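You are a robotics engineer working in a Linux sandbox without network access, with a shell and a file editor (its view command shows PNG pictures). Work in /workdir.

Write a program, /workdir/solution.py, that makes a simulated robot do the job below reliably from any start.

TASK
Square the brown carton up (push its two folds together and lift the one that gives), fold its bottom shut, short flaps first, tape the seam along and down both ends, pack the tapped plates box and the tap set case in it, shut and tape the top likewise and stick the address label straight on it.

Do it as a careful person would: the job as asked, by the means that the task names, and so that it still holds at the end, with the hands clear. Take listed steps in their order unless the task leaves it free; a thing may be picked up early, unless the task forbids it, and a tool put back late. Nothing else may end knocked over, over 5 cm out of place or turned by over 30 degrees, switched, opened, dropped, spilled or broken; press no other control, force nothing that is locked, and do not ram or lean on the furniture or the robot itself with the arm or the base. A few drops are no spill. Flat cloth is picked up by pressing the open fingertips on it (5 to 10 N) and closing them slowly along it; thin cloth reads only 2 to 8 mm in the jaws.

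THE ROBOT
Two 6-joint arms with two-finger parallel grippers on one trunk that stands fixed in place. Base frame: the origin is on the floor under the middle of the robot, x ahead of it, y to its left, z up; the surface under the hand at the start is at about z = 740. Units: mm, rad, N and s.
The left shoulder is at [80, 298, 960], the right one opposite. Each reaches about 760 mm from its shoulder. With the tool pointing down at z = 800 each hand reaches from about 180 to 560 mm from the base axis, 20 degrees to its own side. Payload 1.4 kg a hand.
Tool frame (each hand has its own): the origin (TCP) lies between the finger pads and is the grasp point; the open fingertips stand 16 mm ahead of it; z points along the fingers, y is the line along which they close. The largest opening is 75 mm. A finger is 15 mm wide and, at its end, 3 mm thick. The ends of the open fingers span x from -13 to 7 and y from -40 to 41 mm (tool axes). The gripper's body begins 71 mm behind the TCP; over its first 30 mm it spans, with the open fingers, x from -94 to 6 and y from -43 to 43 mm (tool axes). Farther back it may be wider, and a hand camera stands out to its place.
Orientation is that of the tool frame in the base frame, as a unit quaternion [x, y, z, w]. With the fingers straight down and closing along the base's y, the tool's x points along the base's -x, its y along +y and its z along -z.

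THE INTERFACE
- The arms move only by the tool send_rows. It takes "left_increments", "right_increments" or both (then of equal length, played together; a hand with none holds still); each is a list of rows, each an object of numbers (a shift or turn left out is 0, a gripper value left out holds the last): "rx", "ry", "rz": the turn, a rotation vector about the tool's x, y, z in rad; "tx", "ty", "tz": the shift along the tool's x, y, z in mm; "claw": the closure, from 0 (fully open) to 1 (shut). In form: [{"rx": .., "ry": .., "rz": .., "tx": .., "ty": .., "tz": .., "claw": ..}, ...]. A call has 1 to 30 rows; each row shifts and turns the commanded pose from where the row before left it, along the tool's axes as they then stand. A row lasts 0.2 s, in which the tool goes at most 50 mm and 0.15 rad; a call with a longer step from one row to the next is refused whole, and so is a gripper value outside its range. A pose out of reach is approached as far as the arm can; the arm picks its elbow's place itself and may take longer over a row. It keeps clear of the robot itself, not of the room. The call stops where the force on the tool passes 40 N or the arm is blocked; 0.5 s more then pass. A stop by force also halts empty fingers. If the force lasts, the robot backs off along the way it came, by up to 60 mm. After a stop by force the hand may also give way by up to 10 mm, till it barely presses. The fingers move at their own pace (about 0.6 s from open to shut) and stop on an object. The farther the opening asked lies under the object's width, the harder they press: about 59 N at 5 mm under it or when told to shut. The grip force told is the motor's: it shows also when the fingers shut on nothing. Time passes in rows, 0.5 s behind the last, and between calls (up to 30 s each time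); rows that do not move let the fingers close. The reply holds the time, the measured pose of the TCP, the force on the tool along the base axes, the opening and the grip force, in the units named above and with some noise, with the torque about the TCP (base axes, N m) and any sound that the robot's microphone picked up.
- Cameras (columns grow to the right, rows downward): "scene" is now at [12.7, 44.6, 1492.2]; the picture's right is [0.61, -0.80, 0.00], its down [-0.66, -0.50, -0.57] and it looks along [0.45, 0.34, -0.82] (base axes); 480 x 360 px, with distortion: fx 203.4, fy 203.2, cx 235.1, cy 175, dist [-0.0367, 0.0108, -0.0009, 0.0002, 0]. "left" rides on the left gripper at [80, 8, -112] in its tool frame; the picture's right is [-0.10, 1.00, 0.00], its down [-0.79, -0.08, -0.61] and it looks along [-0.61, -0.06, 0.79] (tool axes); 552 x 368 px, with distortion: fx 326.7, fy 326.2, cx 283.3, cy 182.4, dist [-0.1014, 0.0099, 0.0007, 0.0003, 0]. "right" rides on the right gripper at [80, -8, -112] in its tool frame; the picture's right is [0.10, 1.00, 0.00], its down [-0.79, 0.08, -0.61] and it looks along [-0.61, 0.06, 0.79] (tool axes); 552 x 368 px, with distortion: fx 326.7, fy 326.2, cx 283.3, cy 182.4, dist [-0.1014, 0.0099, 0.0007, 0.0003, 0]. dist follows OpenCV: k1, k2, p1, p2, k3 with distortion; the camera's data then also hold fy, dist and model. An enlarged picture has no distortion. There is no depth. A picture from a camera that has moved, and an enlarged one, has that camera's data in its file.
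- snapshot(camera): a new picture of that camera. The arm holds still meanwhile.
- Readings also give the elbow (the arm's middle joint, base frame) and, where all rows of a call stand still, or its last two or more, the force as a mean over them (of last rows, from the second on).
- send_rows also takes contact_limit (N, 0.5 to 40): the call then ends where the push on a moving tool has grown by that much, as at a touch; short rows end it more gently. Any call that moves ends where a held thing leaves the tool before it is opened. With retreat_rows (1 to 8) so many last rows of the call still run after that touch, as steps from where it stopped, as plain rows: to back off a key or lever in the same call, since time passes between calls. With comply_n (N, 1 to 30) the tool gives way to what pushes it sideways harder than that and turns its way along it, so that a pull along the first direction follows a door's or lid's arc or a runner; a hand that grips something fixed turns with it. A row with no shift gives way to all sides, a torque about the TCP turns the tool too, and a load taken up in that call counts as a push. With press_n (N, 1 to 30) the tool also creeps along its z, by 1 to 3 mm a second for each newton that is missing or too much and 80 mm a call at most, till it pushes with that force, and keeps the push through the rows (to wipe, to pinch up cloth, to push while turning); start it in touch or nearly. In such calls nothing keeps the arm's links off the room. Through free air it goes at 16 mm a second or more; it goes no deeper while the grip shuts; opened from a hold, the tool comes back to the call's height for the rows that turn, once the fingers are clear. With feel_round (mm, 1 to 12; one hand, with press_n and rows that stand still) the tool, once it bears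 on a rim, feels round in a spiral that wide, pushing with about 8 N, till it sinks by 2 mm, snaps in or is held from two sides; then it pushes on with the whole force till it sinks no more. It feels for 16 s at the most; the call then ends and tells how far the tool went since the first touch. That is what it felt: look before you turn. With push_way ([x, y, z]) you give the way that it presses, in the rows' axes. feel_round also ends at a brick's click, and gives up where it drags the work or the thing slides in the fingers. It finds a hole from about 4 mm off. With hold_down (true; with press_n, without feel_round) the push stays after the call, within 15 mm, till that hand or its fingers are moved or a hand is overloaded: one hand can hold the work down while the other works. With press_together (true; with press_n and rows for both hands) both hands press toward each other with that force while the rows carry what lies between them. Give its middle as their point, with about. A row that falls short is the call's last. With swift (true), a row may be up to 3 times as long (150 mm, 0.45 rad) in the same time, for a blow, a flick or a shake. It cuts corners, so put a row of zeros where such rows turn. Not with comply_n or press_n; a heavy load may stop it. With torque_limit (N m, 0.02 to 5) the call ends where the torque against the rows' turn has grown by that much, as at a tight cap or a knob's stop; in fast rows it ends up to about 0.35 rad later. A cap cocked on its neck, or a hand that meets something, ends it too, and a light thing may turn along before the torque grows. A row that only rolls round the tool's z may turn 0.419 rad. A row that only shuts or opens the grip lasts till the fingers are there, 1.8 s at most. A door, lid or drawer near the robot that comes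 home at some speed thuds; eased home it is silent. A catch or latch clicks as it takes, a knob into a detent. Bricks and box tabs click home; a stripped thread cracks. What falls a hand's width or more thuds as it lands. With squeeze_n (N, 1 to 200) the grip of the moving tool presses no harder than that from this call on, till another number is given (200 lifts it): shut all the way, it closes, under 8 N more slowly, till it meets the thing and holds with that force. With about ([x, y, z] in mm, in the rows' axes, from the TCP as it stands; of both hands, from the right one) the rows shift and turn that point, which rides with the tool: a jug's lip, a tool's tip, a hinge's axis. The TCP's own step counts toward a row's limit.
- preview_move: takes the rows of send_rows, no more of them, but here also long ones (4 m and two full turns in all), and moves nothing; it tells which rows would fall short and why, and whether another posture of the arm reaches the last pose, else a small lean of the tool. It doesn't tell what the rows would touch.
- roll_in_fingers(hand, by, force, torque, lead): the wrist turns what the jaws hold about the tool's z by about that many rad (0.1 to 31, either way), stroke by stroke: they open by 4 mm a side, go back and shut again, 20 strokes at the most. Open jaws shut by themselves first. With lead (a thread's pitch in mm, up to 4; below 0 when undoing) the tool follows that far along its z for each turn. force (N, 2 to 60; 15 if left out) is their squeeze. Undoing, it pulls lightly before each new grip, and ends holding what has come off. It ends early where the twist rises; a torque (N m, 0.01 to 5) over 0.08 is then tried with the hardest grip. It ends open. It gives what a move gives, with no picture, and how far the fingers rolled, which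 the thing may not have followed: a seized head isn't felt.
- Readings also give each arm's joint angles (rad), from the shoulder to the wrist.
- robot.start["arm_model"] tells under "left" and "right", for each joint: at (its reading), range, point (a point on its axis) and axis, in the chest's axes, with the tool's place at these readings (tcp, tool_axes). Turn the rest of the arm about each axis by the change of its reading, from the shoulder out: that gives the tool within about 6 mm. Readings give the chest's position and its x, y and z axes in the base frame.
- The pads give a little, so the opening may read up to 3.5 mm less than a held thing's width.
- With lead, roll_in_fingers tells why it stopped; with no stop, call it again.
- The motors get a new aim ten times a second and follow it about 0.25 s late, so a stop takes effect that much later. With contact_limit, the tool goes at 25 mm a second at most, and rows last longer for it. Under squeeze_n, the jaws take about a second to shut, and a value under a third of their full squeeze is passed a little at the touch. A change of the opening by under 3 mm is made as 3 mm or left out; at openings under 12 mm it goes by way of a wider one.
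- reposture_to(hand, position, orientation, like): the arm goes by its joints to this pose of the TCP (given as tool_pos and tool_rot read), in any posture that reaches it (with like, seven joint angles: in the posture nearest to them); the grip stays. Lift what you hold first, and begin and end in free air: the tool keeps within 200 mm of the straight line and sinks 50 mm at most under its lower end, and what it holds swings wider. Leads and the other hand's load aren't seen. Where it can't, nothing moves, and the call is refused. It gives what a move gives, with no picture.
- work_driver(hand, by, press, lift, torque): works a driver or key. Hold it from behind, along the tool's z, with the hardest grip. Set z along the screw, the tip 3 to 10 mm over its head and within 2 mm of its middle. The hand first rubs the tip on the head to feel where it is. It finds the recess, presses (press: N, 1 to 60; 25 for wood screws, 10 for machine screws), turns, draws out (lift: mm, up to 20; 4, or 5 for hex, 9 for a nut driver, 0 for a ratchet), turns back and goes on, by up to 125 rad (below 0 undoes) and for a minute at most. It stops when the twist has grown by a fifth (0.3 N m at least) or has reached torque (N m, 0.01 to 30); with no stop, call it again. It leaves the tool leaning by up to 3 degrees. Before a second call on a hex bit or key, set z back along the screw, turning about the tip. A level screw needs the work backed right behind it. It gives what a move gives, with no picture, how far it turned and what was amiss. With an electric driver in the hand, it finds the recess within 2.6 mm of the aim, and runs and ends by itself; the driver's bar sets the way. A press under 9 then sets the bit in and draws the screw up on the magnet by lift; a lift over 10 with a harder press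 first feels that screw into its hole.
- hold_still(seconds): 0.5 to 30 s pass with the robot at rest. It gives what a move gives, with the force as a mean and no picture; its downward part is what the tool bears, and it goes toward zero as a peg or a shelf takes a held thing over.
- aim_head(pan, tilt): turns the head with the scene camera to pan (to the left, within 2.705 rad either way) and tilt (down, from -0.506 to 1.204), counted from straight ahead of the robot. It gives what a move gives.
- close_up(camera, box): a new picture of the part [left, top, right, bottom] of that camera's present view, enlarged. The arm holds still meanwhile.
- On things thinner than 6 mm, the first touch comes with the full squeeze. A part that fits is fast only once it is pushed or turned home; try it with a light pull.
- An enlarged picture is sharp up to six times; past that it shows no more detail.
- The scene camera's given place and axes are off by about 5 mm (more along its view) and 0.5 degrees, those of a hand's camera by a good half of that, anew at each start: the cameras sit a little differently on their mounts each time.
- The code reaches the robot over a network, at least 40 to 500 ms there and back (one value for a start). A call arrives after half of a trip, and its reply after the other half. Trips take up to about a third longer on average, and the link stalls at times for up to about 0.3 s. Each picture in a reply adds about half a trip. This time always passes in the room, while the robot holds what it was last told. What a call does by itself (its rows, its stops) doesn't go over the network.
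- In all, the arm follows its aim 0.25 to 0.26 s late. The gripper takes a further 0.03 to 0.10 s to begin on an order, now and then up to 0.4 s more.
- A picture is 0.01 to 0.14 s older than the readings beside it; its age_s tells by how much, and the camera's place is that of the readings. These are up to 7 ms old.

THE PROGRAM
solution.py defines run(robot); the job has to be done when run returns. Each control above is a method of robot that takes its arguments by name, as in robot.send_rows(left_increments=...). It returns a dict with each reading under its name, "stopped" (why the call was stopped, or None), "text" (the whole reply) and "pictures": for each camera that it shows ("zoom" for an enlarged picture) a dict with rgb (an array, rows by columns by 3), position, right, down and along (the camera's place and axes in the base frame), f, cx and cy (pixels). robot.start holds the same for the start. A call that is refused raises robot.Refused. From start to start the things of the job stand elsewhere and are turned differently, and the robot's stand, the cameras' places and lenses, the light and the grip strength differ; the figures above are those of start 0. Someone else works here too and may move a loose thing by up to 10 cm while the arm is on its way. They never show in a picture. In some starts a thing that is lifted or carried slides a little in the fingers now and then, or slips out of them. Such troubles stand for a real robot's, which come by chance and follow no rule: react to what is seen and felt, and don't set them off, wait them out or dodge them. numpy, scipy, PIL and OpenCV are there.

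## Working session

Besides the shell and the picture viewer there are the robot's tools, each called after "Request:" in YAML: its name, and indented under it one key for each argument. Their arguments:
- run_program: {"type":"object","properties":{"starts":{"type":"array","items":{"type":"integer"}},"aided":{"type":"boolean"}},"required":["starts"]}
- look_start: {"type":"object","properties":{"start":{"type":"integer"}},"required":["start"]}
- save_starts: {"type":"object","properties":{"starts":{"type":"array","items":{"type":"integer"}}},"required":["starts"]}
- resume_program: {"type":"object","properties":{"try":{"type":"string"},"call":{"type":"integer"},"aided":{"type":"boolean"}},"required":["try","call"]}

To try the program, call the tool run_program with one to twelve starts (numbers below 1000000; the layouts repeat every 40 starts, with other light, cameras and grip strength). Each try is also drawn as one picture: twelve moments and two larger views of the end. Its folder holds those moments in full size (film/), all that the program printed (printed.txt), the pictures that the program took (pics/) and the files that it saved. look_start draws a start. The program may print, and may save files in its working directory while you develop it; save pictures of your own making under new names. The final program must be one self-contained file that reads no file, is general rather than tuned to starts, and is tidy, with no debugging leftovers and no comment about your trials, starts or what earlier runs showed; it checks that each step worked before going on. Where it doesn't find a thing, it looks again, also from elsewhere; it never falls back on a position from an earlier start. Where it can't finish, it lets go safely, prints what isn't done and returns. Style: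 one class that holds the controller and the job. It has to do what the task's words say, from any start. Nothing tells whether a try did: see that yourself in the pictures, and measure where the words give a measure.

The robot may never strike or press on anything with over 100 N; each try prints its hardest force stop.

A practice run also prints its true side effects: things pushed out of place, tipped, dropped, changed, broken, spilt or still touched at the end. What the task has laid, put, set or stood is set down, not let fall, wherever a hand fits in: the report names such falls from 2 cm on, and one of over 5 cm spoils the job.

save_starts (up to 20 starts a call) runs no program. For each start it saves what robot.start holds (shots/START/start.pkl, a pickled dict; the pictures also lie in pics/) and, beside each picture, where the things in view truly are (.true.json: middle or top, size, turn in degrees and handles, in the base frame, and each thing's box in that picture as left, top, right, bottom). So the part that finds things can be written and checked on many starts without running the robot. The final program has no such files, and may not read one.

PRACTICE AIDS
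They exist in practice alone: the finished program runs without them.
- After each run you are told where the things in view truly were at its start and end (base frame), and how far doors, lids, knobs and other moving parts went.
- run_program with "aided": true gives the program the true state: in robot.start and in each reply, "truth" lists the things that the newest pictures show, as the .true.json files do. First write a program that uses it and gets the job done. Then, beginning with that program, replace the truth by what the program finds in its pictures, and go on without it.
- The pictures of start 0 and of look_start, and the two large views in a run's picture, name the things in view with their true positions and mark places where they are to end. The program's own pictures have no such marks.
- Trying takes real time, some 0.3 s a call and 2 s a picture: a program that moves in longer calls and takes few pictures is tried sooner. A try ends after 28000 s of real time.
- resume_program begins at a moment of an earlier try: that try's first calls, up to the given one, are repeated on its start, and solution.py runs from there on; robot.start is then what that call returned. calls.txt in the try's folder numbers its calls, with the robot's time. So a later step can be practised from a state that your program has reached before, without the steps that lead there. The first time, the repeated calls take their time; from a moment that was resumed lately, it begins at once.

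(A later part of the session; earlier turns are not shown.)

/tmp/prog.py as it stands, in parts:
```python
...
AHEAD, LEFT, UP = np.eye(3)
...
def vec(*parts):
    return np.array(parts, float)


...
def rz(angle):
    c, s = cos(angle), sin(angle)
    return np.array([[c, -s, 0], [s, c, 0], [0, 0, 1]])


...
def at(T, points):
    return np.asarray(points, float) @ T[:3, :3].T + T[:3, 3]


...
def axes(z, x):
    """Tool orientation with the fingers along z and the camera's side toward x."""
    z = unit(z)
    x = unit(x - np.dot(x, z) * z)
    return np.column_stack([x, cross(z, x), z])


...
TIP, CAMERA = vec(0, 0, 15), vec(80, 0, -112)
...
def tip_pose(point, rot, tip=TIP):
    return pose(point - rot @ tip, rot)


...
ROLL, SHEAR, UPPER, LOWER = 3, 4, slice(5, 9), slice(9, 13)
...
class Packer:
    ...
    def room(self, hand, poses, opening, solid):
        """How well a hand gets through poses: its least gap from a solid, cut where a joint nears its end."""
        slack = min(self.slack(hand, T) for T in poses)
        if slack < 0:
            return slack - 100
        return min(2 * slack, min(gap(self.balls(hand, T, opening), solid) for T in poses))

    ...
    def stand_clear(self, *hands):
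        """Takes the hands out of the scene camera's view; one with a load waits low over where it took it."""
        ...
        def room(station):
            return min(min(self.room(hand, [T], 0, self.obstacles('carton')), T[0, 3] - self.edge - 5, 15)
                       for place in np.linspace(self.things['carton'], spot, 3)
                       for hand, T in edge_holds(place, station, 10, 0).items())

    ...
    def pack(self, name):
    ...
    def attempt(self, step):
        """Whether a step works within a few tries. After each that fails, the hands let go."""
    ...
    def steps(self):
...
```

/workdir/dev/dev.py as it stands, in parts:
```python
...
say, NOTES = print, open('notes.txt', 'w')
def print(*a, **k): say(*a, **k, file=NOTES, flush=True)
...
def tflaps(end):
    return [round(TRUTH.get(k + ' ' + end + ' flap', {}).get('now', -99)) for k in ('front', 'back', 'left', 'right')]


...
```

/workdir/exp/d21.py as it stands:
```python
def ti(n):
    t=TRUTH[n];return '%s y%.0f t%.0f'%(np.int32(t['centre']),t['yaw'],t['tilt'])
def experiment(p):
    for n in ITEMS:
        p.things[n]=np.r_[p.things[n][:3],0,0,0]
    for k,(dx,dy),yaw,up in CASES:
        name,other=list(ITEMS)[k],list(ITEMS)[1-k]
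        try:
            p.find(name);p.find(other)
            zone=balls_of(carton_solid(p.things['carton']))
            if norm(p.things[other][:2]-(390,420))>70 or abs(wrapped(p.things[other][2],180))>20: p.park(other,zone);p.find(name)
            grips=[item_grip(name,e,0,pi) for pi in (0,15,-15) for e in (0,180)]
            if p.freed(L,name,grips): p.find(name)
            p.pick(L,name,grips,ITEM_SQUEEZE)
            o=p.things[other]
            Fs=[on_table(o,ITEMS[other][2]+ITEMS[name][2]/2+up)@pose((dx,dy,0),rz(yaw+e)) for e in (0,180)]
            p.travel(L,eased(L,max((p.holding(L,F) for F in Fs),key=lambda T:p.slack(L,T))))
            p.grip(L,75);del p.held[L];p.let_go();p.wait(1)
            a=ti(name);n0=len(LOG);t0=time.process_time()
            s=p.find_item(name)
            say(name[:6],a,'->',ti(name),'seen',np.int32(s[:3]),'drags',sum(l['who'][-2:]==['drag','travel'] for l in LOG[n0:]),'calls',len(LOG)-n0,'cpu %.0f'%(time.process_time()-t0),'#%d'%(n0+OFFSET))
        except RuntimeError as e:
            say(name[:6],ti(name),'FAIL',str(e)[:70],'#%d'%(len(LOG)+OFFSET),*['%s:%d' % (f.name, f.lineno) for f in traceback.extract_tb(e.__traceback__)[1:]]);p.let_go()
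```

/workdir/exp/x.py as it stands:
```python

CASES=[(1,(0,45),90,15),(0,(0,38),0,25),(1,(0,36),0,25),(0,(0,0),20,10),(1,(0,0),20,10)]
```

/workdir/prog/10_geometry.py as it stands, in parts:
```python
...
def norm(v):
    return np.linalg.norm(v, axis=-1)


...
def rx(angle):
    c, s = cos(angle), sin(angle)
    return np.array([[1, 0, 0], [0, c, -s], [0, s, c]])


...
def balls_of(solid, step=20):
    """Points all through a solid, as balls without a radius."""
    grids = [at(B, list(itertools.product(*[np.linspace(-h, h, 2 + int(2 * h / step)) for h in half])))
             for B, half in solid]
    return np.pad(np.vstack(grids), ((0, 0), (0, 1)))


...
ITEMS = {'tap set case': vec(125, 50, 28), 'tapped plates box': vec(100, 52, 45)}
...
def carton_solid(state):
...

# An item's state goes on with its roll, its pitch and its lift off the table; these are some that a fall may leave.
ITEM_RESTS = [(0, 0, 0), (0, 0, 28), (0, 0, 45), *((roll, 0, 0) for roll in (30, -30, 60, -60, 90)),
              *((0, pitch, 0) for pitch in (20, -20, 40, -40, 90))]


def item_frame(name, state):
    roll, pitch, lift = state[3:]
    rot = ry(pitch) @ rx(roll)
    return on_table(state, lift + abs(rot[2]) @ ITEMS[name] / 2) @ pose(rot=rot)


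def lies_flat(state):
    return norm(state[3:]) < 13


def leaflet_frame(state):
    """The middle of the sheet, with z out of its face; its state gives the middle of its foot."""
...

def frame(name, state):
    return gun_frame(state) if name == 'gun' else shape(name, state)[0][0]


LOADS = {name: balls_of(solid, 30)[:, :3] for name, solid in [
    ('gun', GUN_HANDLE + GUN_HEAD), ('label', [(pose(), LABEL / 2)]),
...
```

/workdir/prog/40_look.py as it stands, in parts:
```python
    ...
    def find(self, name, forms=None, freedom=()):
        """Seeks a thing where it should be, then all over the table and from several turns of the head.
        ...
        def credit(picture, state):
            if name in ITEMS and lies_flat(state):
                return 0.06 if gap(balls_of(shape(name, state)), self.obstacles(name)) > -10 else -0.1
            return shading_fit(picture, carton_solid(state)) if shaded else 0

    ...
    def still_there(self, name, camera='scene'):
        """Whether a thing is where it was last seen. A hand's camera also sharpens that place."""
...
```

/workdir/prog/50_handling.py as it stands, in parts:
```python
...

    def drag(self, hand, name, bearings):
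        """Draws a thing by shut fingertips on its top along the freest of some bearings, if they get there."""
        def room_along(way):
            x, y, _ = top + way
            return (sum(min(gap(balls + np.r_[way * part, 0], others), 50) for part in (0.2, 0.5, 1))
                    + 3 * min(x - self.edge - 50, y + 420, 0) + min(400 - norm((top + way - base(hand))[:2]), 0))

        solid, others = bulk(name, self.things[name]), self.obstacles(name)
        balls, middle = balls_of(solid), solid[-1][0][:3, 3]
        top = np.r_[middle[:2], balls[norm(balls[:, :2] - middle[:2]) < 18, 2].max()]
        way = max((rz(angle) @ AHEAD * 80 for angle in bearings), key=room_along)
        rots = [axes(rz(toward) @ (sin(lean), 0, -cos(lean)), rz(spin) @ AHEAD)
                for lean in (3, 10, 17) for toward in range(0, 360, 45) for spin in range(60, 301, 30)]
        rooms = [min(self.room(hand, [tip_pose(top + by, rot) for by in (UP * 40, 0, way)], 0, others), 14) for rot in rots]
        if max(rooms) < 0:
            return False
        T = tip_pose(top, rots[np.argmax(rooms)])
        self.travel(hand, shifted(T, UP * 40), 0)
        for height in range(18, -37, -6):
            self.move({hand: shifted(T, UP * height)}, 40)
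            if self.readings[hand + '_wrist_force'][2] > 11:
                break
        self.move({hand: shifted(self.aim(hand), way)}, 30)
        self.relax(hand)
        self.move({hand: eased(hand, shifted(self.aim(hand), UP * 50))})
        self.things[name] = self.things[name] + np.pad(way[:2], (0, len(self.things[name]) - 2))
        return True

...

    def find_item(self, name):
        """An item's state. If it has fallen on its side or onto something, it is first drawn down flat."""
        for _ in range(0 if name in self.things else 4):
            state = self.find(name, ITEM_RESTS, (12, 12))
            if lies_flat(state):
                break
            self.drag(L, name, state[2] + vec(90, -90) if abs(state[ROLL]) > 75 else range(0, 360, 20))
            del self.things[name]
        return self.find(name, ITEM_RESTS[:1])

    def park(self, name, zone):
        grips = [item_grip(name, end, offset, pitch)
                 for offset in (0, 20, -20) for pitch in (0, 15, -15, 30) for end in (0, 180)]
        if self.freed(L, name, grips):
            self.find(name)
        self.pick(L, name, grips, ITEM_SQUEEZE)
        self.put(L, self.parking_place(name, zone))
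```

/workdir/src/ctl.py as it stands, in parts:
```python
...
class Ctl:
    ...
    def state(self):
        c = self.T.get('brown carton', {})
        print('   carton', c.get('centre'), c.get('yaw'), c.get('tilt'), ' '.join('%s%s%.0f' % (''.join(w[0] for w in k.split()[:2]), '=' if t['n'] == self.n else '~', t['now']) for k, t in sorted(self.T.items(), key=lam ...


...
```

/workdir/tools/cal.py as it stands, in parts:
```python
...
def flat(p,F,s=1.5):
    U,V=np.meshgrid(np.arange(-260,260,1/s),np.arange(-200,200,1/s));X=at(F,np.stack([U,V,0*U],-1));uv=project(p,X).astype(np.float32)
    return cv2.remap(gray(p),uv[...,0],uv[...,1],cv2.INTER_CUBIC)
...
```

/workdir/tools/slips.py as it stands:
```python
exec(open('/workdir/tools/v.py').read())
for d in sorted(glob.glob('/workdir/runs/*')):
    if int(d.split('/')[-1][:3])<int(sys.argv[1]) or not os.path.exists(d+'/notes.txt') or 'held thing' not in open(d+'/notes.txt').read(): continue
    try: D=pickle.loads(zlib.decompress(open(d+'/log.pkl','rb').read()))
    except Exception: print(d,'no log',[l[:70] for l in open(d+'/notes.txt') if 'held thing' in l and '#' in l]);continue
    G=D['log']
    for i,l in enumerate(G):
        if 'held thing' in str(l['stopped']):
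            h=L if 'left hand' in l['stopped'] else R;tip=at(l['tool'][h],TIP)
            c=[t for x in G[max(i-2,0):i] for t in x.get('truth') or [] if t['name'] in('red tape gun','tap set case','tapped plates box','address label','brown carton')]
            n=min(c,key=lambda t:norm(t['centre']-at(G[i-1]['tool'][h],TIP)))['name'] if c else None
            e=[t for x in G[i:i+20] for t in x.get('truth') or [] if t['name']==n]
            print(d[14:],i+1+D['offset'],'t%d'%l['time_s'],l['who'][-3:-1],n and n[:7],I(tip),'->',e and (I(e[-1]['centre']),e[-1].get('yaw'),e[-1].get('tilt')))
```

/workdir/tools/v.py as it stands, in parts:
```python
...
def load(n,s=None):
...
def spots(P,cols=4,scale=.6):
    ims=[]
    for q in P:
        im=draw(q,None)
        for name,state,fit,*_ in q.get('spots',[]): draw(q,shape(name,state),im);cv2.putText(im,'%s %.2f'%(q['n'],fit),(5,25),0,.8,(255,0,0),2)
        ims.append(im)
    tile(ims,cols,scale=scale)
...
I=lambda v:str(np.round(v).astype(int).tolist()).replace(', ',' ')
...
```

```bash
cd /workdir && cat > /tmp/a.py <<'E'
exec(open('tools/v.py').read())
D=load(108);G=D['log']
for i,l in enumerate(G):
    if 'drag' in l['who'] and i+479>990 and 'drag' not in G[i+4]['who']:
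        T={t['name']:t for t in l.get('truth') or []};t=T.get('tap set case',{})
        print(i+479,l['who'][-1],I(at(l['tool'][L],TIP)),I(l['left_wrist_force']),t.get('centre'),t.get('tilt'),t.get('yaw'))
S=[(q['n'],round(float(s[2]),2),I(s[1])) for q in D['pics'] if 990<q['n']<1165 for s in q.get('spots',[]) if s[4][0]<30 and s[2]>.88]
print(S)
E
python3 /tmp/a.py
```

```text
1024 move [369 390 818] [-1 3 21] [355.0, 383.0, 805.0] 180 20.0
1025 move [331 461 810] [1 0 0] [333.0, 468.0, 765.0] 90 4.0
1026 move [332 462 810] [-1 -1 0] [333.0, 468.0, 765.0] 90 4.0
1027 move [330 461 859] [0 0 0] [333.0, 468.0, 765.0] 90 4.0
1063 move [335 461 789] [-1 -3 14] [333.0, 468.0, 765.0] 90 4.0
1064 move [329 544 788] [0 -3 13] [326.0, 550.0, 765.0] 90 4.0
1065 move [329 545 790] [-1 -2 2] [326.0, 551.0, 765.0] 90 4.0
1066 move [329 543 838] [1 1 0] [326.0, 551.0, 765.0] 90 4.0
1102 move [329 545 789] [0 -2 13] [326.0, 551.0, 765.0] 90 3.0
1103 move [340 478 789] [-1 3 9] [337.0, 488.0, 765.0] 92 3.0
1104 move [340 479 791] [1 0 0] [337.0, 488.0, 765.0] 90 4.0
1105 move [339 479 839] [0 0 0] [337.0, 488.0, 765.0] 90 4.0
1141 move [339 484 788] [0 -4 20] [337.0, 488.0, 765.0] 90 3.0
1142 move [337 567 788] [-1 -4 15] [334.0, 571.0, 765.0] 90 4.0
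1143 move [337 567 790] [1 0 3] [334.0, 572.0, 765.0] 90 4.0
1144 move [337 567 837] [0 1 -1] [334.0, 572.0, 765.0] 90 4.0
[(996, 1.0, '[378 402 17 -5 -7 0]'), (997, 1.0, '[378 402 17 -5 -7 0]'), (998, 0.99, '[369 391 19 0 -1 28]'), (999, 0.99, '[369 391 19 0 -1 28]'), (1000, 0.98, '[360 381 21 2 3 45]'), (1001, 0.98, '[360 381 21 2 3 45]'), (1003, 1.0, '[378 402 17 -5 -7 0]'), (1004, 1.0, '[378 402 17 -5 -7 0]'), (1005, 1.0, '[378 402 17 -5 -7 0]'), (1006, 1.0, '[378 402 17 -5 -7 0]'), (1007, 1.0, '[378 402 17 -5 -7 0]'), (1008, 1.0, '[378 402 17 -5 -7 0]'), (1009, 1.0, '[378 402 17 -5 -7 0]'), (1010, 1.0, '[378 402 17 -5 -7 0]'), (1011, 1.0, '[378 402 17 -5 -7 0]'), (1012, 0.99, '[378 402 17 -5 -6 0]'), (1013, 0.99, '[378 402 17 -5 -7 0]'), (1014, 1.0, '[378 402 17 -4 -7 0]'), (1015, 1.0, '[378 402 17 -4 -7 0]'), (1016, 1.0, '[378 402 17 -5 -7 0]'), (1017, 1.0, '[378 402 17 -4 -7 0]'), (1018, 0.91, '[354 377 -15 55 -61 0]'), (1019, 0.91, '[354 377 -15 55 -61 0]'), (1020, 0.91, '[354 377 165 125 61 0]'), (1021, 0.91, '[354 377 165 125 61 0]'), (1031, 0.89, '[329 452 -7 -35 -17 0]'), (1032, 0.9, '[329 452 -7 -35 -17 0]'), (1039, 0.89, '[329 452 -7 -35 -17 0]'), (1040, 0.89, '[329 452 -7 -35 -17 0]'), (1041, 0.97, '[336 461 5 93 4 0]'), (1042, 0.97, '[336 461 5 93 4 0]'), (1043, 0.97, '[338 463 3 -86 0 0]'), (1044, 0.97, '[338 463 3 -86 0 0]'), (1045, 0.97, '[336 461 4 94 3 0]'), (1046, 0.97, '[336 461 5 94 3 0]'), (1049, 0.9, '[330 452 -7 -35 -17 0]'), (1050, 0.9, '[329 452 -7 -35 -17 0]'), (1051, 0.9, '[330 452 -7 -35 -17 0]'), (1052, 0.88, '[331 454 -8 -30 -16 0]'), (1070, 0.89, '[325 532 -11 -26 -19 0]'), (1071, 0.89, '[325 532 -11 -26 -19 0]'), (1076, 0.88, '[330 545 4 38 2 0]'), (1077, 0.89, '[330 545 4 38 1 0]'), (1078, 0.89, '[326 535 -12 -21 -19 0]'), (1079, 0.89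, '[326 535 -12 -21 -19 0]'), (1080, 0.96, '[330 544 5 95 3 0]'), (1081, 0.97, '[330 543 5 95 3 0]'), (1082, 0.97, '[330 544 4 -84 1 0]'), (1083, 0.97, '[330 544 4 -84 1 0]'), (1084, 0.97, '[330 544 5 94 3 0]'), (1085, 0.97, '[330 544 5 95 2 0]'), (1086, 0.9, '[325 533 -11 -26 -20 0]'), (1087, 0.9, '[325 534 -9 -26 -17 0]'), (1088, 0.91, '[325 533 -11 -26 -20 0]'), (1089, 0.91, '[325 533 -11 -26 -19 0]'), (1091, 0.88, '[326 534 -12 -20 -19 0]'), (1109, 0.89, '[334 474 -9 -28 -16 0]'), (1110, 0.89, '[334 473 -9 -28 -16 0]'), (1115, 0.88, '[341 482 2 34 0 0]'), (1116, 0.88, '[341 482 2 34 0 0]'), (1117, 0.89, '[334 474 -8 -28 -16 0]'), (1118, 0.89, '[334 474 -8 -28 -16 0]'), (1119, 0.96, '[341 482 3 94 0 0]'), (1120, 0.96, '[341 482 3 94 1 0]'), (1121, 0.97, '[341 482 3 -86 1 0]'), (1122, 0.96, '[341 482 3 -86 1 0]'), (1123, 0.96, '[341 483 3 94 0 0]'), (1124, 0.97, '[341 483 3 94 0 0]'), (1125, 0.88, '[334 474 -9 -28 -16 0]'), (1126, 0.89, '[334 474 -9 -28 -16 0]'), (1127, 0.88, '[334 471 -12 -27 -21 0]'), (1129, 0.9, '[334 472 -8 -32 -17 0]'), (1130, 0.9, '[334 472 -8 -32 -17 0]'), (1133, 0.89, '[333 470 -8 80 163 0]'), (1134, 0.88, '[333 470 -8 80 163 0]')]
```

```bash
cd /workdir && python3 - <<'E'
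def sub(f,a,b):
    s=open(f).read();assert s.count(a)==1,(f,a);open(f,'w').write(s.replace(a,b))
f='prog/50_handling.py'
sub(f,'''    def drag(self, hand, name, bearings):
        """Draws a thing by shut fingertips on its top along the freest of some bearings, if they get there."""
''','''    def drag(self, hand, name, bearings, topple=False):
        """Draws a thing by shut fingertips on its top along the freest of some bearings, if they get there.
        To topple it, they come from behind and just below its top."""
''')
sub(f,"""        rots = [axes(rz(toward)""","""        start = top - way * 0.5 * topple
        rots = [axes(rz(toward)""")
sub(f,"""        rooms = [min(self.room(hand, [tip_pose(top + by, rot) for by in (UP * 40, 0, way)], 0, others), 14) for rot in rots]
""","""        rooms = [min(self.room(hand, [tip_pose(start + by, rot) for by in (UP * 40, 0, way)], 0, others), 14)
                 for rot in rots]
""")
sub(f,"T = tip_pose(top, rots","T = tip_pose(start, rots")
sub(f,"range(18, -37, -6)","range(18, -13 if topple else -37, -6)")
sub(f,"""            self.drag(L, name, state[2] + vec(90, -90) if abs(state[ROLL]) > 75 else range(0, 360, 20))
""","""            stands = abs(state[3:5]).max() > 75
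            self.drag(L, name, state[2] + vec(90, -90) if stands else range(0, 360, 20), stands)
""")
E
sed -i 's/^CASES=.*/CASES=[(0,(0,0),20,10),(0,(0,30),0,12),(1,(0,0),20,10),(0,(0,44),0,40),(0,(70,0),0,30),(0,(0,-45),45,30)]/' exp/x.py; ./build -r 103_start113 9 exp/d21.py exp/x.py
```

```text
resume 103_start113 478
```

Request:
resume_program:
  try: "103_start113"
  call: 478
  aided: true

```text
start 113: the program ran to its end; ended at 1508 s after 677 calls; force stops 0; side effects: none; picture: runs/109_start113/film.png
truly, at the start (base frame, mm): brown carton middle [453.0, -34.0, 742.0], turned -93.0 degrees; tapped plates box middle [282.0, 164.0, 762.0], turned -86.0 degrees; brown carton inside top [413.0, -33.0, 813.0], turned -93.0 degrees; tap set case middle [470.0, 175.0, 754.0], turned 17.0 degrees; address label middle [544.0, 307.0, 815.0], turned -60.0 degrees; brown carton front bottom flap middle [372.0, -31.0, 742.0], turned to 0.0 degrees (shut 90.0, open 0.0); brown carton left bottom flap middle [377.0, -1.0, 748.0], turned to 0.0 degrees (shut 90.0, open 0.0); brown carton back bottom flap middle [365.0, -170.0, 751.0], turned to 0.0 degrees (shut 90.0, open 0.0); brown carton left wall middle [454.0, -4.0, 748.0], turned to 2.0 degrees (shut 90.0, open 0.0); label feeder middle [567.0, 320.0, 777.0], turned -60.0 degrees; brown carton back wall middle [447.0, -174.0, 751.0], turned to 178.0 degrees (shut 90.0, open 0.0); brown carton left top flap middle [532.0, -8.0, 748.0], turned to 0.0 degrees (shut 90.0, open 0.0); brown carton front top flap middle [534.0, -38.0, 742.0], turned to 0.0 degrees (shut 90.0, open 0.0); brown carton back top flap middle [528.0, -178.0, 751.0], turned to 0.0 degrees (shut 90.0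, open 0.0); leaflet middle [667.0, -8.0, 873.0], turned -92.0 degrees; thick washer middle [103.0, 501.0, 774.0], turned 0.0 degrees
truly, at the end (base frame, mm): brown carton middle [431.0, 32.0, 787.0], turned -32.0 degrees; tapped plates box middle [355.0, 401.0, 790.0], turned 18.0 degrees; brown carton inside top [393.0, -29.0, 748.0], turned -32.0 degrees; tap set case middle [352.0, 402.0, 754.0], turned -3.0 degrees; address label middle [544.0, 307.0, 815.0], turned -60.0 degrees
truly, parts that move: brown carton front bottom flap turns from 90 (shut) to 0 (open) degrees: 0 at the start, 0 to 90.2 on the way, 90.2 at the end; brown carton left bottom flap turns from 90 (shut) to 0 (open) degrees: 0 at the start, 0 to 89.9 on the way, 89.9 at the end; brown carton back bottom flap turns from 90 (shut) to 0 (open) degrees: 0 at the start, 0 to 0 on the way, 0 at the end; brown carton left wall turns from 90 (shut) to 0 (open) degrees: 2 at the start, 2 to 87.3 on the way, 87.3 at the end; brown carton back wall turns from 90 (shut) to 0 (open) degrees: 178 at the start, 178 to 178 on the way, 178 at the end; brown carton left top flap turns from 90 (shut) to 0 (open) degrees: 0 at the start, 0 to 1.4 on the way, 1.4 at the end; brown carton front top flap turns from 90 (shut) to 0 (open) degrees: 0 at the start, 0 to 1.1 on the way, 1.1 at the end; brown carton back top flap turns from 90 (shut) to 0 (open) degrees: 0 at the start, 0 to 0 on the way, -0 at the end
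tap se [359 383 799] y20 t0 -> [342 461 754] y-16 t0 seen [346 457 -17] drags 1 calls 74 cpu 20 #498
tap se [359 442 754] y-2 t0 -> [349 522 754] y-2 t0 seen [354 515  -3] drags 3 calls 329 cpu 89 #602
tapped [359 505 790] y21 t0 -> [355 401 790] y18 t0 seen [372 411  16] drags 2 calls 105 cpu 55 #967
tap se [352 402 754] y-3 t0 FAIL the tap set case is not to be seen #1088 find:1145
tap se [352 402 754] y-3 t0 FAIL the tap set case is not to be seen #1114 find:1145
tap se [352 402 754] y-3 t0 FAIL the tap set case is not to be seen #1140 find:1145
```

```bash
cd /workdir && python3 - <<'E'
def sub(f,a,b):
    s=open(f).read();assert s.count(a)==1,(f,a);open(f,'w').write(s.replace(a,b))
f='prog/50_handling.py'
sub(f,"bearings, topple=False)","bearings, push=False)")
sub(f,"To topple it, they come","To push it instead, they come")
sub(f,"0.5 * topple","0.5 * push");sub(f,"-13 if topple","-13 if push")
sub(f,"""            stands = abs(state[3:5]).max() > 75
            self.drag(L, name, state[2] + vec(90, -90) if stands else range(0, 360, 20), stands)
""","""            leans = np.all(abs(state[3:]) < (75, 75, 15))
            self.drag(L, name, range(0, 360, 20) if leans else state[2] + vec(90, -90), not leans)
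""")
E
sed -i 's/^CASES=.*/CASES=[(1,(0,0),20,10),(0,(0,44),0,40),(0,(0,22),0,12),(0,(70,0),0,30),(0,(0,-45),45,30)]/' exp/x.py; ./build -r 103_start113 9 exp/d21.py exp/x.py
```

```text
resume 103_start113 478
```

Request:
resume_program:
  try: "103_start113"
  call: 478
  aided: true

```text
start 113: the program ran to its end; ended at 1169 s after 251 calls; force stops 0; side effects: none; picture: runs/110_start113/film.png
truly, at the start (base frame, mm): brown carton middle [453.0, -34.0, 742.0], turned -93.0 degrees; tapped plates box middle [282.0, 164.0, 762.0], turned -86.0 degrees; brown carton inside top [413.0, -33.0, 813.0], turned -93.0 degrees; tap set case middle [470.0, 175.0, 754.0], turned 17.0 degrees; address label middle [544.0, 307.0, 815.0], turned -60.0 degrees; brown carton front bottom flap middle [372.0, -31.0, 742.0], turned to 0.0 degrees (shut 90.0, open 0.0); brown carton left bottom flap middle [377.0, -1.0, 748.0], turned to 0.0 degrees (shut 90.0, open 0.0); brown carton back bottom flap middle [365.0, -170.0, 751.0], turned to 0.0 degrees (shut 90.0, open 0.0); brown carton left wall middle [454.0, -4.0, 748.0], turned to 2.0 degrees (shut 90.0, open 0.0); label feeder middle [567.0, 320.0, 777.0], turned -60.0 degrees; brown carton back wall middle [447.0, -174.0, 751.0], turned to 178.0 degrees (shut 90.0, open 0.0); brown carton left top flap middle [532.0, -8.0, 748.0], turned to 0.0 degrees (shut 90.0, open 0.0); brown carton front top flap middle [534.0, -38.0, 742.0], turned to 0.0 degrees (shut 90.0, open 0.0); brown carton back top flap middle [528.0, -178.0, 751.0], turned to 0.0 degrees (shut 90.0, open 0.0); leaflet middle [667.0, -8.0, 873.0], turned -92.0 degrees; thick washer middle [103.0, 501.0, 774.0],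 turned 0.0 degrees
truly, at the end (base frame, mm): brown carton middle [431.0, 32.0, 787.0], turned -32.0 degrees; tapped plates box middle [409.0, 370.0, 790.0], turned 19.0 degrees; brown carton inside top [393.0, -29.0, 748.0], turned -32.0 degrees; tap set case middle [405.0, 370.0, 754.0], turned -1.0 degrees; address label middle [544.0, 307.0, 815.0], turned -60.0 degrees
truly, parts that move: brown carton front bottom flap turns from 90 (shut) to 0 (open) degrees: 0 at the start, 0 to 90.2 on the way, 90.2 at the end; brown carton left bottom flap turns from 90 (shut) to 0 (open) degrees: 0 at the start, 0 to 89.9 on the way, 89.9 at the end; brown carton back bottom flap turns from 90 (shut) to 0 (open) degrees: 0 at the start, 0 to 0 on the way, 0 at the end; brown carton left wall turns from 90 (shut) to 0 (open) degrees: 2 at the start, 2 to 87.3 on the way, 87.3 at the end; brown carton back wall turns from 90 (shut) to 0 (open) degrees: 178 at the start, 178 to 178 on the way, 178 at the end; brown carton left top flap turns from 90 (shut) to 0 (open) degrees: 0 at the start, 0 to 1.4 on the way, 1.4 at the end; brown carton front top flap turns from 90 (shut) to 0 (open) degrees: 0 at the start, 0 to 1.1 on the way, 1.1 at the end; brown carton back top flap turns from 90 (shut) to 0 (open) degrees: 0 at the start, 0 to 0 on the way, -0 at the end
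tapped [358 504 790] y20 t0 -> [409 370 790] y19 t0 seen [427 379  17] drags 2 calls 106 cpu 57 #514
tap se [405 370 754] y-1 t0 FAIL the tap set case is not to be seen #636 find:1145
tap se [405 370 754] y-1 t0 FAIL the tap set case is not to be seen #662 find:1145
tap se [405 370 754] y-1 t0 FAIL the tap set case is not to be seen #688 find:1145
tap se [405 370 754] y-1 t0 FAIL the tap set case is not to be seen #714 find:1145
```

```bash
cd /workdir && cat > /tmp/a.py <<'E'
exec(open('tools/v.py').read())
D=load(110);G=D['log']
for i,l in enumerate(G):
    if 'drag' in l['who'] and 'drag' not in G[i+4]['who']:
        T={t['name']:t for t in l.get('truth') or []};t=T.get('tapped plates box',{})
        print(i+479,l['who'][-1],I(at(l['tool'][L],TIP)),I(l['left_wrist_force']),t.get('centre'),t.get('tilt'),t.get('yaw'))
S=[(q['n'],round(float(s[2]),2),I(s[1])) for q in D['pics'] if 514<q['n']<620 for s in q.get('spots',[]) if s[4][0]<30 and s[2]>1.03]
print(S)
E
python3 /tmp/a.py
```

```text
548 move [349 537 802] [1 -1 0] [358.0, 504.0, 790.0] 0 20.0
549 move [375 467 803] [-2 2 1] [384.0, 436.0, 790.0] 0 20.0
550 move [375 469 804] [0 0 1] [384.0, 436.0, 790.0] 0 20.0
551 move [374 469 852] [0 0 0] [384.0, 436.0, 790.0] 0 20.0
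587 move [374 470 803] [1 0 1] [384.0, 436.0, 790.0] 0 20.0
588 move [400 399 804] [-1 1 4] [409.0, 370.0, 790.0] 0 19.0
589 move [399 401 805] [1 1 0] [409.0, 370.0, 790.0] 0 19.0
590 move [399 400 855] [-1 1 -1] [409.0, 370.0, 790.0] 0 19.0
[(516, 1.08, '[376 519 20 0 0 0]'), (517, 1.08, '[376 519 20 0 0 0]'), (518, 1.13, '[362 498 19 0 0 28]'), (519, 1.13, '[362 498 19 0 0 28]'), (555, 1.08, '[403 449 18 0 0 0]'), (556, 1.07, '[403 449 18 0 0 0]'), (557, 1.14, '[388 431 19 0 0 28]'), (558, 1.14, '[388 431 19 0 0 28]'), (594, 1.09, '[427 379 17 0 0 0]'), (595, 1.09, '[428 379 17 0 0 0]'), (596, 1.15, '[412 364 19 0 0 28]'), (597, 1.15, '[412 363 19 0 0 28]'), (598, 1.04, '[402 355 17 0 0 45]'), (599, 1.03, '[402 356 18 0 0 45]'), (612, 1.08, '[419 370 13 0 -20 0]'), (613, 1.07, '[419 370 13 0 -20 0]')]
```

```bash
cd /workdir && sed -n 1,26p prog/15_poses.py; ./show room; ./show travel; grep -n "drag(" prog/*.py
```

```text
# How the hands meet the things

PACKED = {'tap set case': (30, 14), 'tapped plates box': (-28, -17)}  # place across the carton, lean of the hand
GRIP_WIDTH = {'gun': 22, **{name: size[1] for name, size in ITEMS.items()}}


def item_grip(name, end, offset, pitch=0):
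    """The tool's pose in an item's frame, off its middle and pitched toward the camera's side."""
    height = ITEMS[name][2]
    point = vec(offset, 0, height / 2 - min(height / 2 - 1, 20))
    return pose(rot=rz(end)) @ tip_pose(point, axes((-sin(pitch), 0, -cos(pitch)), AHEAD))


def in_carton(state, name, lift=0):
    """An item's frame over its place in the carton, tilted so that the hand clears the flaps."""
    (across, lean), (_, half_width, half_height) = PACKED[name], ITEMS[name] / 2
    height = 8 + half_height * cos(lean) + half_width * abs(sin(lean))
    return on_table(state, height + lift) @ pose((across, 27, 0), ry(-lean) @ rz(90))


def gun_grip(along, pitch, end):
    """The tool's pose in the gun's frame; at the end 180 the camera's side is toward the roller."""
    return pose((along - 235, 33, -3), ry(180 - pitch) @ rz(end))

    def room(self, hand, poses, opening, solid):
        """How well a hand gets through poses: its least gap from a solid, cut where a joint nears its end."""
        slack = min(self.slack(hand, T) for T in poses)
        if slack < 0:
            return slack - 100
        return min(2 * slack, min(gap(self.balls(hand, T, opening), solid) for T in poses))

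        def room(station):
            return min(min(self.room(hand, [T], 0, self.obstacles('carton')), T[0, 3] - self.edge - 5, 15)
                       for place in np.linspace(self.things['carton'], spot, 3)
                       for hand, T in edge_holds(place, station, 10, 0).items())

        def room(place):
            grips = wall_grip(at(on_table(place), (-60, 0, HALF_WIDTH)), place[2], -40, 35)
            return min(*(self.room(hand, [T], 0, self.obstacles('carton')) for hand, T in grips.items()),
                       place[0] - self.edge - 35, 10)

        def room(grip):
            poses = [near(state, grip, *by) for by in ((0, 0), (30, 8), (70, 100))]
            return min(self.room(L, poses, 30, self.obstacles('label') + TABLE_TOP), 14)

    def travel(self, hand, goal, opening=None):
        """Takes a hand through free air to a pose. A load is kept low and over the free part of the table."""
        def risk(way):
            line = np.array([self.load(hand, q)[:, :3].mean(0) for a, b in zip(way, way[1:]) for q in np.linspace(a, b, 8)])
            x, y, z = line[1:].T
            astray = np.maximum.reduce([self.edge + 50 - x, -340 - y, (x - 440) * (y > 50), 0 * x])
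            return norm(np.diff(line, axis=0)) @ (z - TABLE + 3 * astray)

        ways = self.routes(hand, goal, max(self.opening(hand), opening or 0))
        way = min(itertools.islice(ways, 8), key=risk, default=None) if hand in self.held else next(ways, None)
        if way is None:
            raise RuntimeError(f'the {hand} hand finds no free way')
        path = []
        for a, b in zip(way, way[1:]):
            fine = [fk(hand, q) for q in np.linspace(a, b, 21)]
            steps = [inv(A) @ B for A, B in zip(fine, fine[1:])]
            count = 1 + int(20 * max(max(norm(D[:3, 3]) / 42, norm(rotvec(D)) / 0.13) for D in steps))
            path += [fk(hand, q) for q in np.linspace(a, b, count + 1)]
        self.play({hand: path}, None if opening is None else {hand: opening})

prog/50_handling.py:38:        return cramped and self.drag(hand, name, range(0, 360, 20))
prog/50_handling.py:40:    def drag(self, hand, name, bearings, push=False):
prog/50_handling.py:111:            self.drag(L, name, range(0, 360, 20) if leans else state[2] + vec(90, -90), not leans)
prog/70_tape.py:26:                self.drag(R, 'gun', state[2] + vec(1, -1) * state[ROLL])
```

```bash
cd /workdir && python3 - <<'E'
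def sub(f,a,b):
    s=open(f).read();assert s.count(a)==1,(f,a);open(f,'w').write(s.replace(a,b))
f='prog/50_handling.py'
sub(f,'''bearings, push=False):
        """Draws a thing by shut fingertips on its top along the freest of some bearings, if they get there.
        To push it instead, they come from behind and just below its top."""
''','''bearings):
        """Draws a thing by shut fingertips on its top along the freest of some bearings, if they get there."""
''')
sub(f,"        start = top - way * 0.5 * push\n","")
sub(f,"""tip_pose(start + by, rot) for by in (UP * 40, 0, way)], 0, others), 14)
                 for rot in rots]""","""tip_pose(top + by, rot) for by in (UP * 40, 0, way)], 0, others), 14) for rot in rots]""")
sub(f,"tip_pose(start, rots","tip_pose(top, rots");sub(f,"-13 if push else -37","-37")
s=open(f).read();a=s.index("    def find_item");b=s.index("    def park(")
s=s[:a]+'''    def find_item(self, name):
        """An item's state. If it has fallen onto something, it is first drawn or lifted off that."""
        self.stand_clear()
        for _ in range(5):
            if name in self.things and self.still_there(name):
                break
            self.things.pop(name, None)
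            state = self.find(name, LEVEL_RESTS + LEANING_RESTS, (12, 12))
            level = min(LEVEL_RESTS, key=lambda rest: norm(state[3:] - rest))
            if norm(state[3:] - level) > 13:
                self.drag(L, name, range(0, 360, 20))
                del self.things[name]
            elif self.find(name, [level])[LIFT]:
                self.park(name, balls_of(carton_solid(self.things['carton'])))
        return self.find(name)

'''+s[b:];open(f,'w').write(s)
f='prog/10_geometry.py'
s=open(f).read();a=s.index("# An item's state goes on");b=s.index("def item_frame")
s=s[:a]+'''# An item's state goes on with its roll, its pitch and its lift off the table; these are some that a fall may leave.
LIFT = 5
LEVEL_RESTS = [(0, 0, 0), (90, 0, 0), (-90, 0, 0), (0, 0, 28), (0, 0, 45)]
LEANING_RESTS = [(roll, 0, 0) for roll in (30, -30, 60, -60)] + [(0, pitch, 0) for pitch in (20, -20, 40, -40, 90)]


'''+s[b:];open(f,'w').write(s)
sub(f,'''def lies_flat(state):
    return norm(state[3:]) < 13


''','')
sub(f,"""def frame(name, state):
""",'''def frame(name, state):
    """The frame in which a thing's grips are given. An item on its side is gripped as if it lay flat."""
    if name in ITEMS:
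        return item_frame(name, state * (1, 1, 1, 0, 0, 1))
''')
sub('prog/40_look.py',"lies_flat(state)","norm(state[3:]) < 13")
sub('exp/d21.py',"for k,(dx,dy),yaw,up in CASES","for k,(dx,dy),yaw,up,roll in CASES")
sub('exp/d21.py',"rz(yaw+e))","rz(yaw)@rx(roll)@rz(e))")
sub('exp/d21.py',"p.find(name);p.find(other)","p.find_item(name);p.find_item(other)")
open('exp/d21.py','a').write('''    for name in ITEMS:
        say(p.attempt(lambda:p.pack(name)),ti(name))
''')
E
grep -n "LIFT\b" prog/*.py; sed -i 's/^CASES=.*/CASES=[(1,(0,0),20,10,0),(0,(0,44),0,40,0),(0,(70,0),0,30,0),(0,(0,-45),45,30,0),(0,(0,130),0,10,-55)]/' exp/x.py; ./build -r 103_start113 9 exp/d21.py exp/x.py
```

```text
prog/10_geometry.py:328:LIFT = 5
prog/50_handling.py:113:            elif self.find(name, [level])[LIFT]:
resume 103_start113 478
```

Request:
resume_program:
  try: "103_start113"
  call: 478
  aided: true

```text
start 113: the program ran to its end; ended at 1350 s after 424 calls; force stops 0; side effects: none; picture: runs/111_start113/film.png
truly, at the start (base frame, mm): brown carton middle [453.0, -34.0, 742.0], turned -93.0 degrees; tapped plates box middle [282.0, 164.0, 762.0], turned -86.0 degrees; brown carton inside top [413.0, -33.0, 813.0], turned -93.0 degrees; tap set case middle [470.0, 175.0, 754.0], turned 17.0 degrees; address label middle [544.0, 307.0, 815.0], turned -60.0 degrees; brown carton front bottom flap middle [372.0, -31.0, 742.0], turned to 0.0 degrees (shut 90.0, open 0.0); brown carton left bottom flap middle [377.0, -1.0, 748.0], turned to 0.0 degrees (shut 90.0, open 0.0); brown carton back bottom flap middle [365.0, -170.0, 751.0], turned to 0.0 degrees (shut 90.0, open 0.0); brown carton left wall middle [454.0, -4.0, 748.0], turned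 to 2.0 degrees (shut 90.0, open 0.0); label feeder middle [567.0, 320.0, 777.0], turned -60.0 degrees; brown carton back wall middle [447.0, -174.0, 751.0], turned to 178.0 degrees (shut 90.0, open 0.0); brown carton left top flap middle [532.0, -8.0, 748.0], turned to 0.0 degrees (shut 90.0, open 0.0); brown carton front top flap middle [534.0, -38.0, 742.0], turned to 0.0 degrees (shut 90.0, open 0.0); brown carton back top flap middle [528.0, -178.0, 751.0], turned to 0.0 degrees (shut 90.0, open 0.0); leaflet middle [667.0, -8.0, 873.0], turned -92.0 degrees; thick washer middle [103.0, 501.0, 774.0], turned 0.0 degrees
truly, at the end (base frame, mm): brown carton middle [431.0, 32.0, 787.0], turned -32.0 degrees; tapped plates box middle [357.0, -44.0, 770.0], turned -33.0 degrees; brown carton inside top [393.0, -29.0, 748.0], turned -32.0 degrees; tap set case middle [389.0, 11.0, 761.0], turned -32.0 degrees; address label middle [544.0, 307.0, 815.0], turned -60.0 degrees
truly, parts that move: brown carton front bottom flap turns from 90 (shut) to 0 (open) degrees: 0 at the start, 0 to 90.2 on the way, 90.2 at the end; brown carton left bottom flap turns from 90 (shut) to 0 (open) degrees: 0 at the start, 0 to 89.9 on the way, 89.8 at the end; brown carton back bottom flap turns from 90 (shut) to 0 (open) degrees: 0 at the start, 0 to 90.3 on the way, 90.2 at the end; brown carton left wall turns from 90 (shut) to 0 (open) degrees: 2 at the start, 2 to 87.3 on the way, 87.3 at the end; brown carton back wall turns from 90 (shut) to 0 (open) degrees: 178 at the start, 92.7 to 178 on the way, 92.7 at the end; brown carton left top flap turns from 90 (shut) to 0 (open) degrees: 0 at the start, 0 to 1.4 on the way, 0.7 at the end; brown carton front top flap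 turns from 90 (shut) to 0 (open) degrees: 0 at the start, 0 to 1.1 on the way, 1.1 at the end; brown carton back top flap turns from 90 (shut) to 0 (open) degrees: 0 at the start, 0 to 0 on the way, -0 at the end
tapped [358 504 790] y21 t0 -> [361 384 762] y0 t0 seen [363 379   0] drags 0 calls 78 cpu 41 #516
tap se [362 474 765] y-24 t90 -> [362 474 765] y-24 t90 seen [365 467 155] drags 0 calls 32 cpu 10 #616
tap se [456 408 779] y6 t155 -> [463 414 777] y9 t157 seen [461 457  43] drags 1 calls 80 cpu 19 #670
tap se [385 287 754] y34 t180 -> [385 287 754] y34 t180 seen [387 282  32] drags 0 calls 32 cpu 9 #775
tap se [358 515 810] y-1 t133 -> [358 515 810] y-1 t133 seen [378 494  19] drags 0 calls 32 cpu 10 #829
True [388  10 761] y-31 t180
True [357 -44 770] y-33 t4
```

```bash
cd /workdir && cat > /tmp/a.py <<'E'
exec(open('tools/v.py').read())
D=load(111);G=D['log']
for i,l in enumerate(G[:-5]):
    if 'drag' in l['who'] and 'drag' not in G[i+4]['who'] or l['who'][-2:]==['pick','grip'] and i+479>740:
        T={t['name']:t for t in l.get('truth') or []};t=T.get('tap set case',{})
        print(i+479,l['who'][-2:],I(at(l['tool'][L],TIP)),I(l['left_wrist_force']),l['left_opening'],t.get('centre'),t.get('tilt'),t.get('yaw'))
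for a,b in ((670,700),(716,752),(829,862)):
    print(sorted({(round(float(s[2]),2),I(s[1])) for q in D['pics'] if a<q['n']<b for s in q.get('spots',[]) if s[4][0]<30})[::-1][:5])
spots([q for q in D['pics'] if q['n'] in (673,749,750,751,860,861,862,865)],4,.6)
E
python3 /tmp/a.py; cat runs/111_start113/notes.txt | tail
```

```text
707 ['drag', 'move'] [465 407 792] [-1 -3 19] 0.0 [463.0, 414.0, 777.0] 157 9.0
708 ['drag', 'move'] [417 471 778] [1 0 -1] 0.0 None None None
709 ['relax', 'move'] [416 470 778] [0 -1 0] 0.0 None None None
710 ['drag', 'move'] [416 471 826] [1 0 -1] 0.0 None None None
761 ['pick', 'grip'] [464 460 755] [1 0 1] 49.8 [460.0, 464.0, 754.0] 180 45.0
815 ['pick', 'grip'] [389 283 755] [0 0 0] 49.8 [384.0, 288.0, 754.0] 180 34.0
868 ['pick', 'grip'] [366 492 756] [-1 2 1] 49.8 [373.0, 501.0, 754.0] 180 20.0
886 ['pick', 'grip'] [349 380 764] [2 0 1] 51.4 [388.0, 10.0, 761.0] 180 -31.0
[(0.97, '[459 402 7 0 27 0]'), (0.97, '[459 402 6 0 27 0]'), (0.97, '[458 400 6 -1 27 0]'), (0.96, '[458 400 6 -1 27 0]'), (0.95, '[459 402 6 0 27 0]')]
[(0.94, '[461 456 44 1 10 0]'), (0.94, '[461 456 44 0 10 0]'), (0.93, '[461 456 44 1 10 0]'), (0.93, '[461 456 44 0 9 0]'), (0.93, '[461 456 44 0 8 0]')]
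[(0.98, '[375 493 21 2 4 0]'), (0.97, '[375 493 21 3 4 0]'), (0.97, '[375 493 21 2 4 0]'), (0.97, '[375 491 22 2 4 0]'), (0.97, '[375 490 22 3 4 0]')]
  there? tapped scene False [ 4.2 -2.3 -4.2] 0.71 pic 38
  there? tap se scene True [ 0.  0. -0.] 0.85 pic 175
  there? tap se scene True [ 0.  0. -0.] 0.85 pic 180
calls 424 pics 273 cpu 97
```

View /workdir/view/a.png

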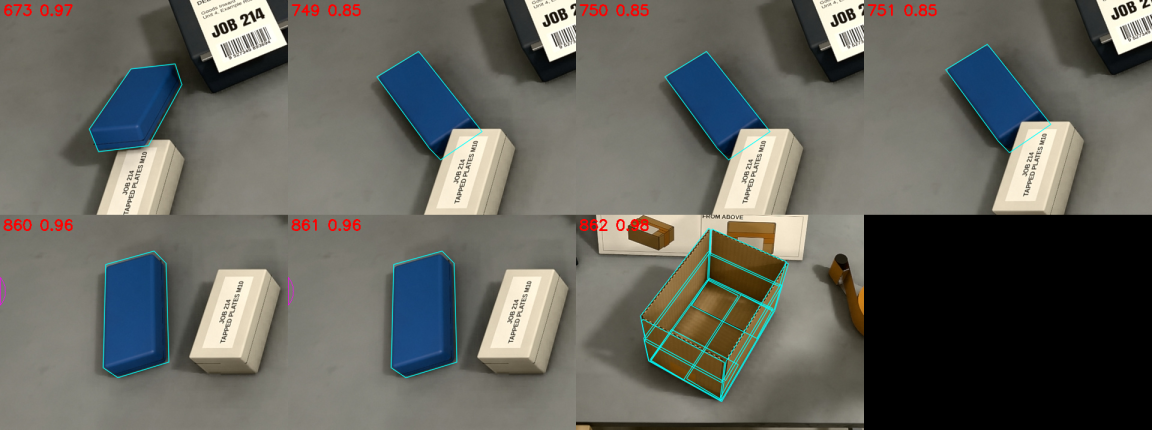

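```bash
cd /workdir; cat exp/d5.py; sed -i 's/^CASES=.*/CASES=[(1,(0,0),20,10,0),(0,(0,44),0,40,0)]/' exp/x.py; cat >> exp/x.py <<'E'
_e=experiment
def experiment(p):
    _e(p)
    for task,step in p.steps()[11:13]: say(task,p.attempt(step),tflaps('top'))
E
./build -r 103_start113 9 exp/d21.py exp/x.py; python3 tools/slips.py 103 | cut -c1-200
```

```text
def experiment(p):
    first=FIRST or 0;bad=[]
    for k,(task,step) in list(enumerate(p.steps()))[first:LAST]:
        ENDS[:]=['bottom']*(k in (4,5,6))+['top']*(k in (11,12,13))
        def logged():
            try: step()
            except Exception as e:
                bad.append('%d#%d %s'%(k+1,len(LOG)+OFFSET,str(e)[:45]))
                print('  #%d'%(len(LOG)+OFFSET),*['%s:%d' % (f.name, f.lineno) for f in traceback.extract_tb(e.__traceback__)[1:]],tcarton());raise
        ok=p.attempt(logged)
        p.checkpoint(k+1)
        if k==0: errors(p)
        else: print('key',k+1,'#%d'%(len(LOG)+OFFSET),tcarton(),tlabel() if k>13 else '')
        if not ok: break
    say('DONE' if ok else 'FAILED '+task,bad)
LAST=99
resume 103_start113 478
103_start112 154 t228 ['park', 'put'] tapped  [580 123 839] -> ('[555 143 762]', -165.0, 0)
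103_start113 486 t901 ['pack', 'approach'] tap set [429 423 852] -> ('[412 437 768]', -26.0, 53)
103_start116 626 t1081 ['pack', 'approach'] tapped  [401 470 968] -> ('[378 536 762]', 70.0, 0)
103_start117 404 t856 ['tape', 'put'] red tap [579 -371 1040] -> ('[668 -346 769]', 112.0, 0)
103_start118 172 t231 ['park', 'put'] tap set [408 453 871] -> ('[429 505 777]', -103.0, 22)
103_start126 356 t635 ['tape', 'run_tape'] red tap [443 -428 877] -> ('[482 -421 769]', 92.0, 0)
103_start126 527 t993 ['pack', 'pick'] tap set [348 299 797] -> ('[362 297 754]', -1.0, 0)
103_start126 549 t1025 ['pack', 'approach'] tap set [431 372 850] -> ('[425 304 765]', -47.0, 90)
103_start127 171 t250 ['park', 'put'] tap set [359 458 797] -> ('[324 424 754]', 160.0, 0)
103_start127 691 t1350 ['return_gun', 'put'] red tap [409 -449 796] -> ('[427 -386 769]', 58.0, 0)
```

Request:
resume_program:
  try: "103_start113"
  call: 478
  aided: true

```text
start 113: the program ran to its end; ended at 1280 s after 276 calls; force stops 0; side effects: none; picture: runs/112_start113/film.png
truly, at the start (base frame, mm): brown carton middle [453.0, -34.0, 742.0], turned -93.0 degrees; tapped plates box middle [282.0, 164.0, 762.0], turned -86.0 degrees; brown carton inside top [413.0, -33.0, 813.0], turned -93.0 degrees; tap set case middle [470.0, 175.0, 754.0], turned 17.0 degrees; address label middle [544.0, 307.0, 815.0], turned -60.0 degrees; brown carton front bottom flap middle [372.0, -31.0, 742.0], turned to 0.0 degrees (shut 90.0, open 0.0); brown carton left bottom flap middle [377.0, -1.0, 748.0], turned to 0.0 degrees (shut 90.0, open 0.0); brown carton back bottom flap middle [365.0, -170.0, 751.0], turned to 0.0 degrees (shut 90.0, open 0.0); brown carton left wall middle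 [454.0, -4.0, 748.0], turned to 2.0 degrees (shut 90.0, open 0.0); label feeder middle [567.0, 320.0, 777.0], turned -60.0 degrees; brown carton back wall middle [447.0, -174.0, 751.0], turned to 178.0 degrees (shut 90.0, open 0.0); brown carton left top flap middle [532.0, -8.0, 748.0], turned to 0.0 degrees (shut 90.0, open 0.0); brown carton front top flap middle [534.0, -38.0, 742.0], turned to 0.0 degrees (shut 90.0, open 0.0); brown carton back top flap middle [528.0, -178.0, 751.0], turned to 0.0 degrees (shut 90.0, open 0.0); leaflet middle [667.0, -8.0, 873.0], turned -92.0 degrees; thick washer middle [103.0, 501.0, 774.0], turned 0.0 degrees
truly, at the end (base frame, mm): tapped plates box middle [360.0, -43.0, 769.0], turned -35.0 degrees; tap set case middle [392.0, 12.0, 761.0], turned -36.0 degrees; address label middle [544.0, 307.0, 815.0], turned -60.0 degrees
truly, parts that move: brown carton front bottom flap turns from 90 (shut) to 0 (open) degrees: 0 at the start, 0 to 90.2 on the way, 90 at the end; brown carton left bottom flap turns from 90 (shut) to 0 (open) degrees: 0 at the start, 0 to 89.9 on the way, 89.7 at the end; brown carton back bottom flap turns from 90 (shut) to 0 (open) degrees: 0 at the start, 0 to 90.3 on the way, 90 at the end; brown carton left wall turns from 90 (shut) to 0 (open) degrees: 2 at the start, 2 to 87.4 on the way, 87.4 at the end; brown carton back wall turns from 90 (shut) to 0 (open) degrees: 178 at the start, 92.6 to 178 on the way, 92.6 at the end; brown carton left top flap turns from 90 (shut) to 0 (open) degrees: 0 at the start, 0 to 97.7 on the way, 88.6 at the end; brown carton front top flap turns from 90 (shut) to 0 (open) degrees: 0 at the start, 0 to 89.2 on the way, 51.6 at the end; brown carton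 back top flap turns from 90 (shut) to 0 (open) degrees: 0 at the start, 0 to 87.6 on the way, 51.3 at the end
tapped [358 503 790] y20 t0 -> [361 384 762] y0 t0 seen [364 379   0] drags 0 calls 78 cpu 35 #516
tap se [367 516 754] y18 t180 -> [367 516 754] y18 t180 seen [372 509  17] drags 0 calls 32 cpu 9 #616
True [387  11 761] y-31 t180
True [359 -42 769] y-32 t4
fold the first top flap True [1, 0, 1, 94]
fold the other top flaps True [52, 51, 89, 94]
```

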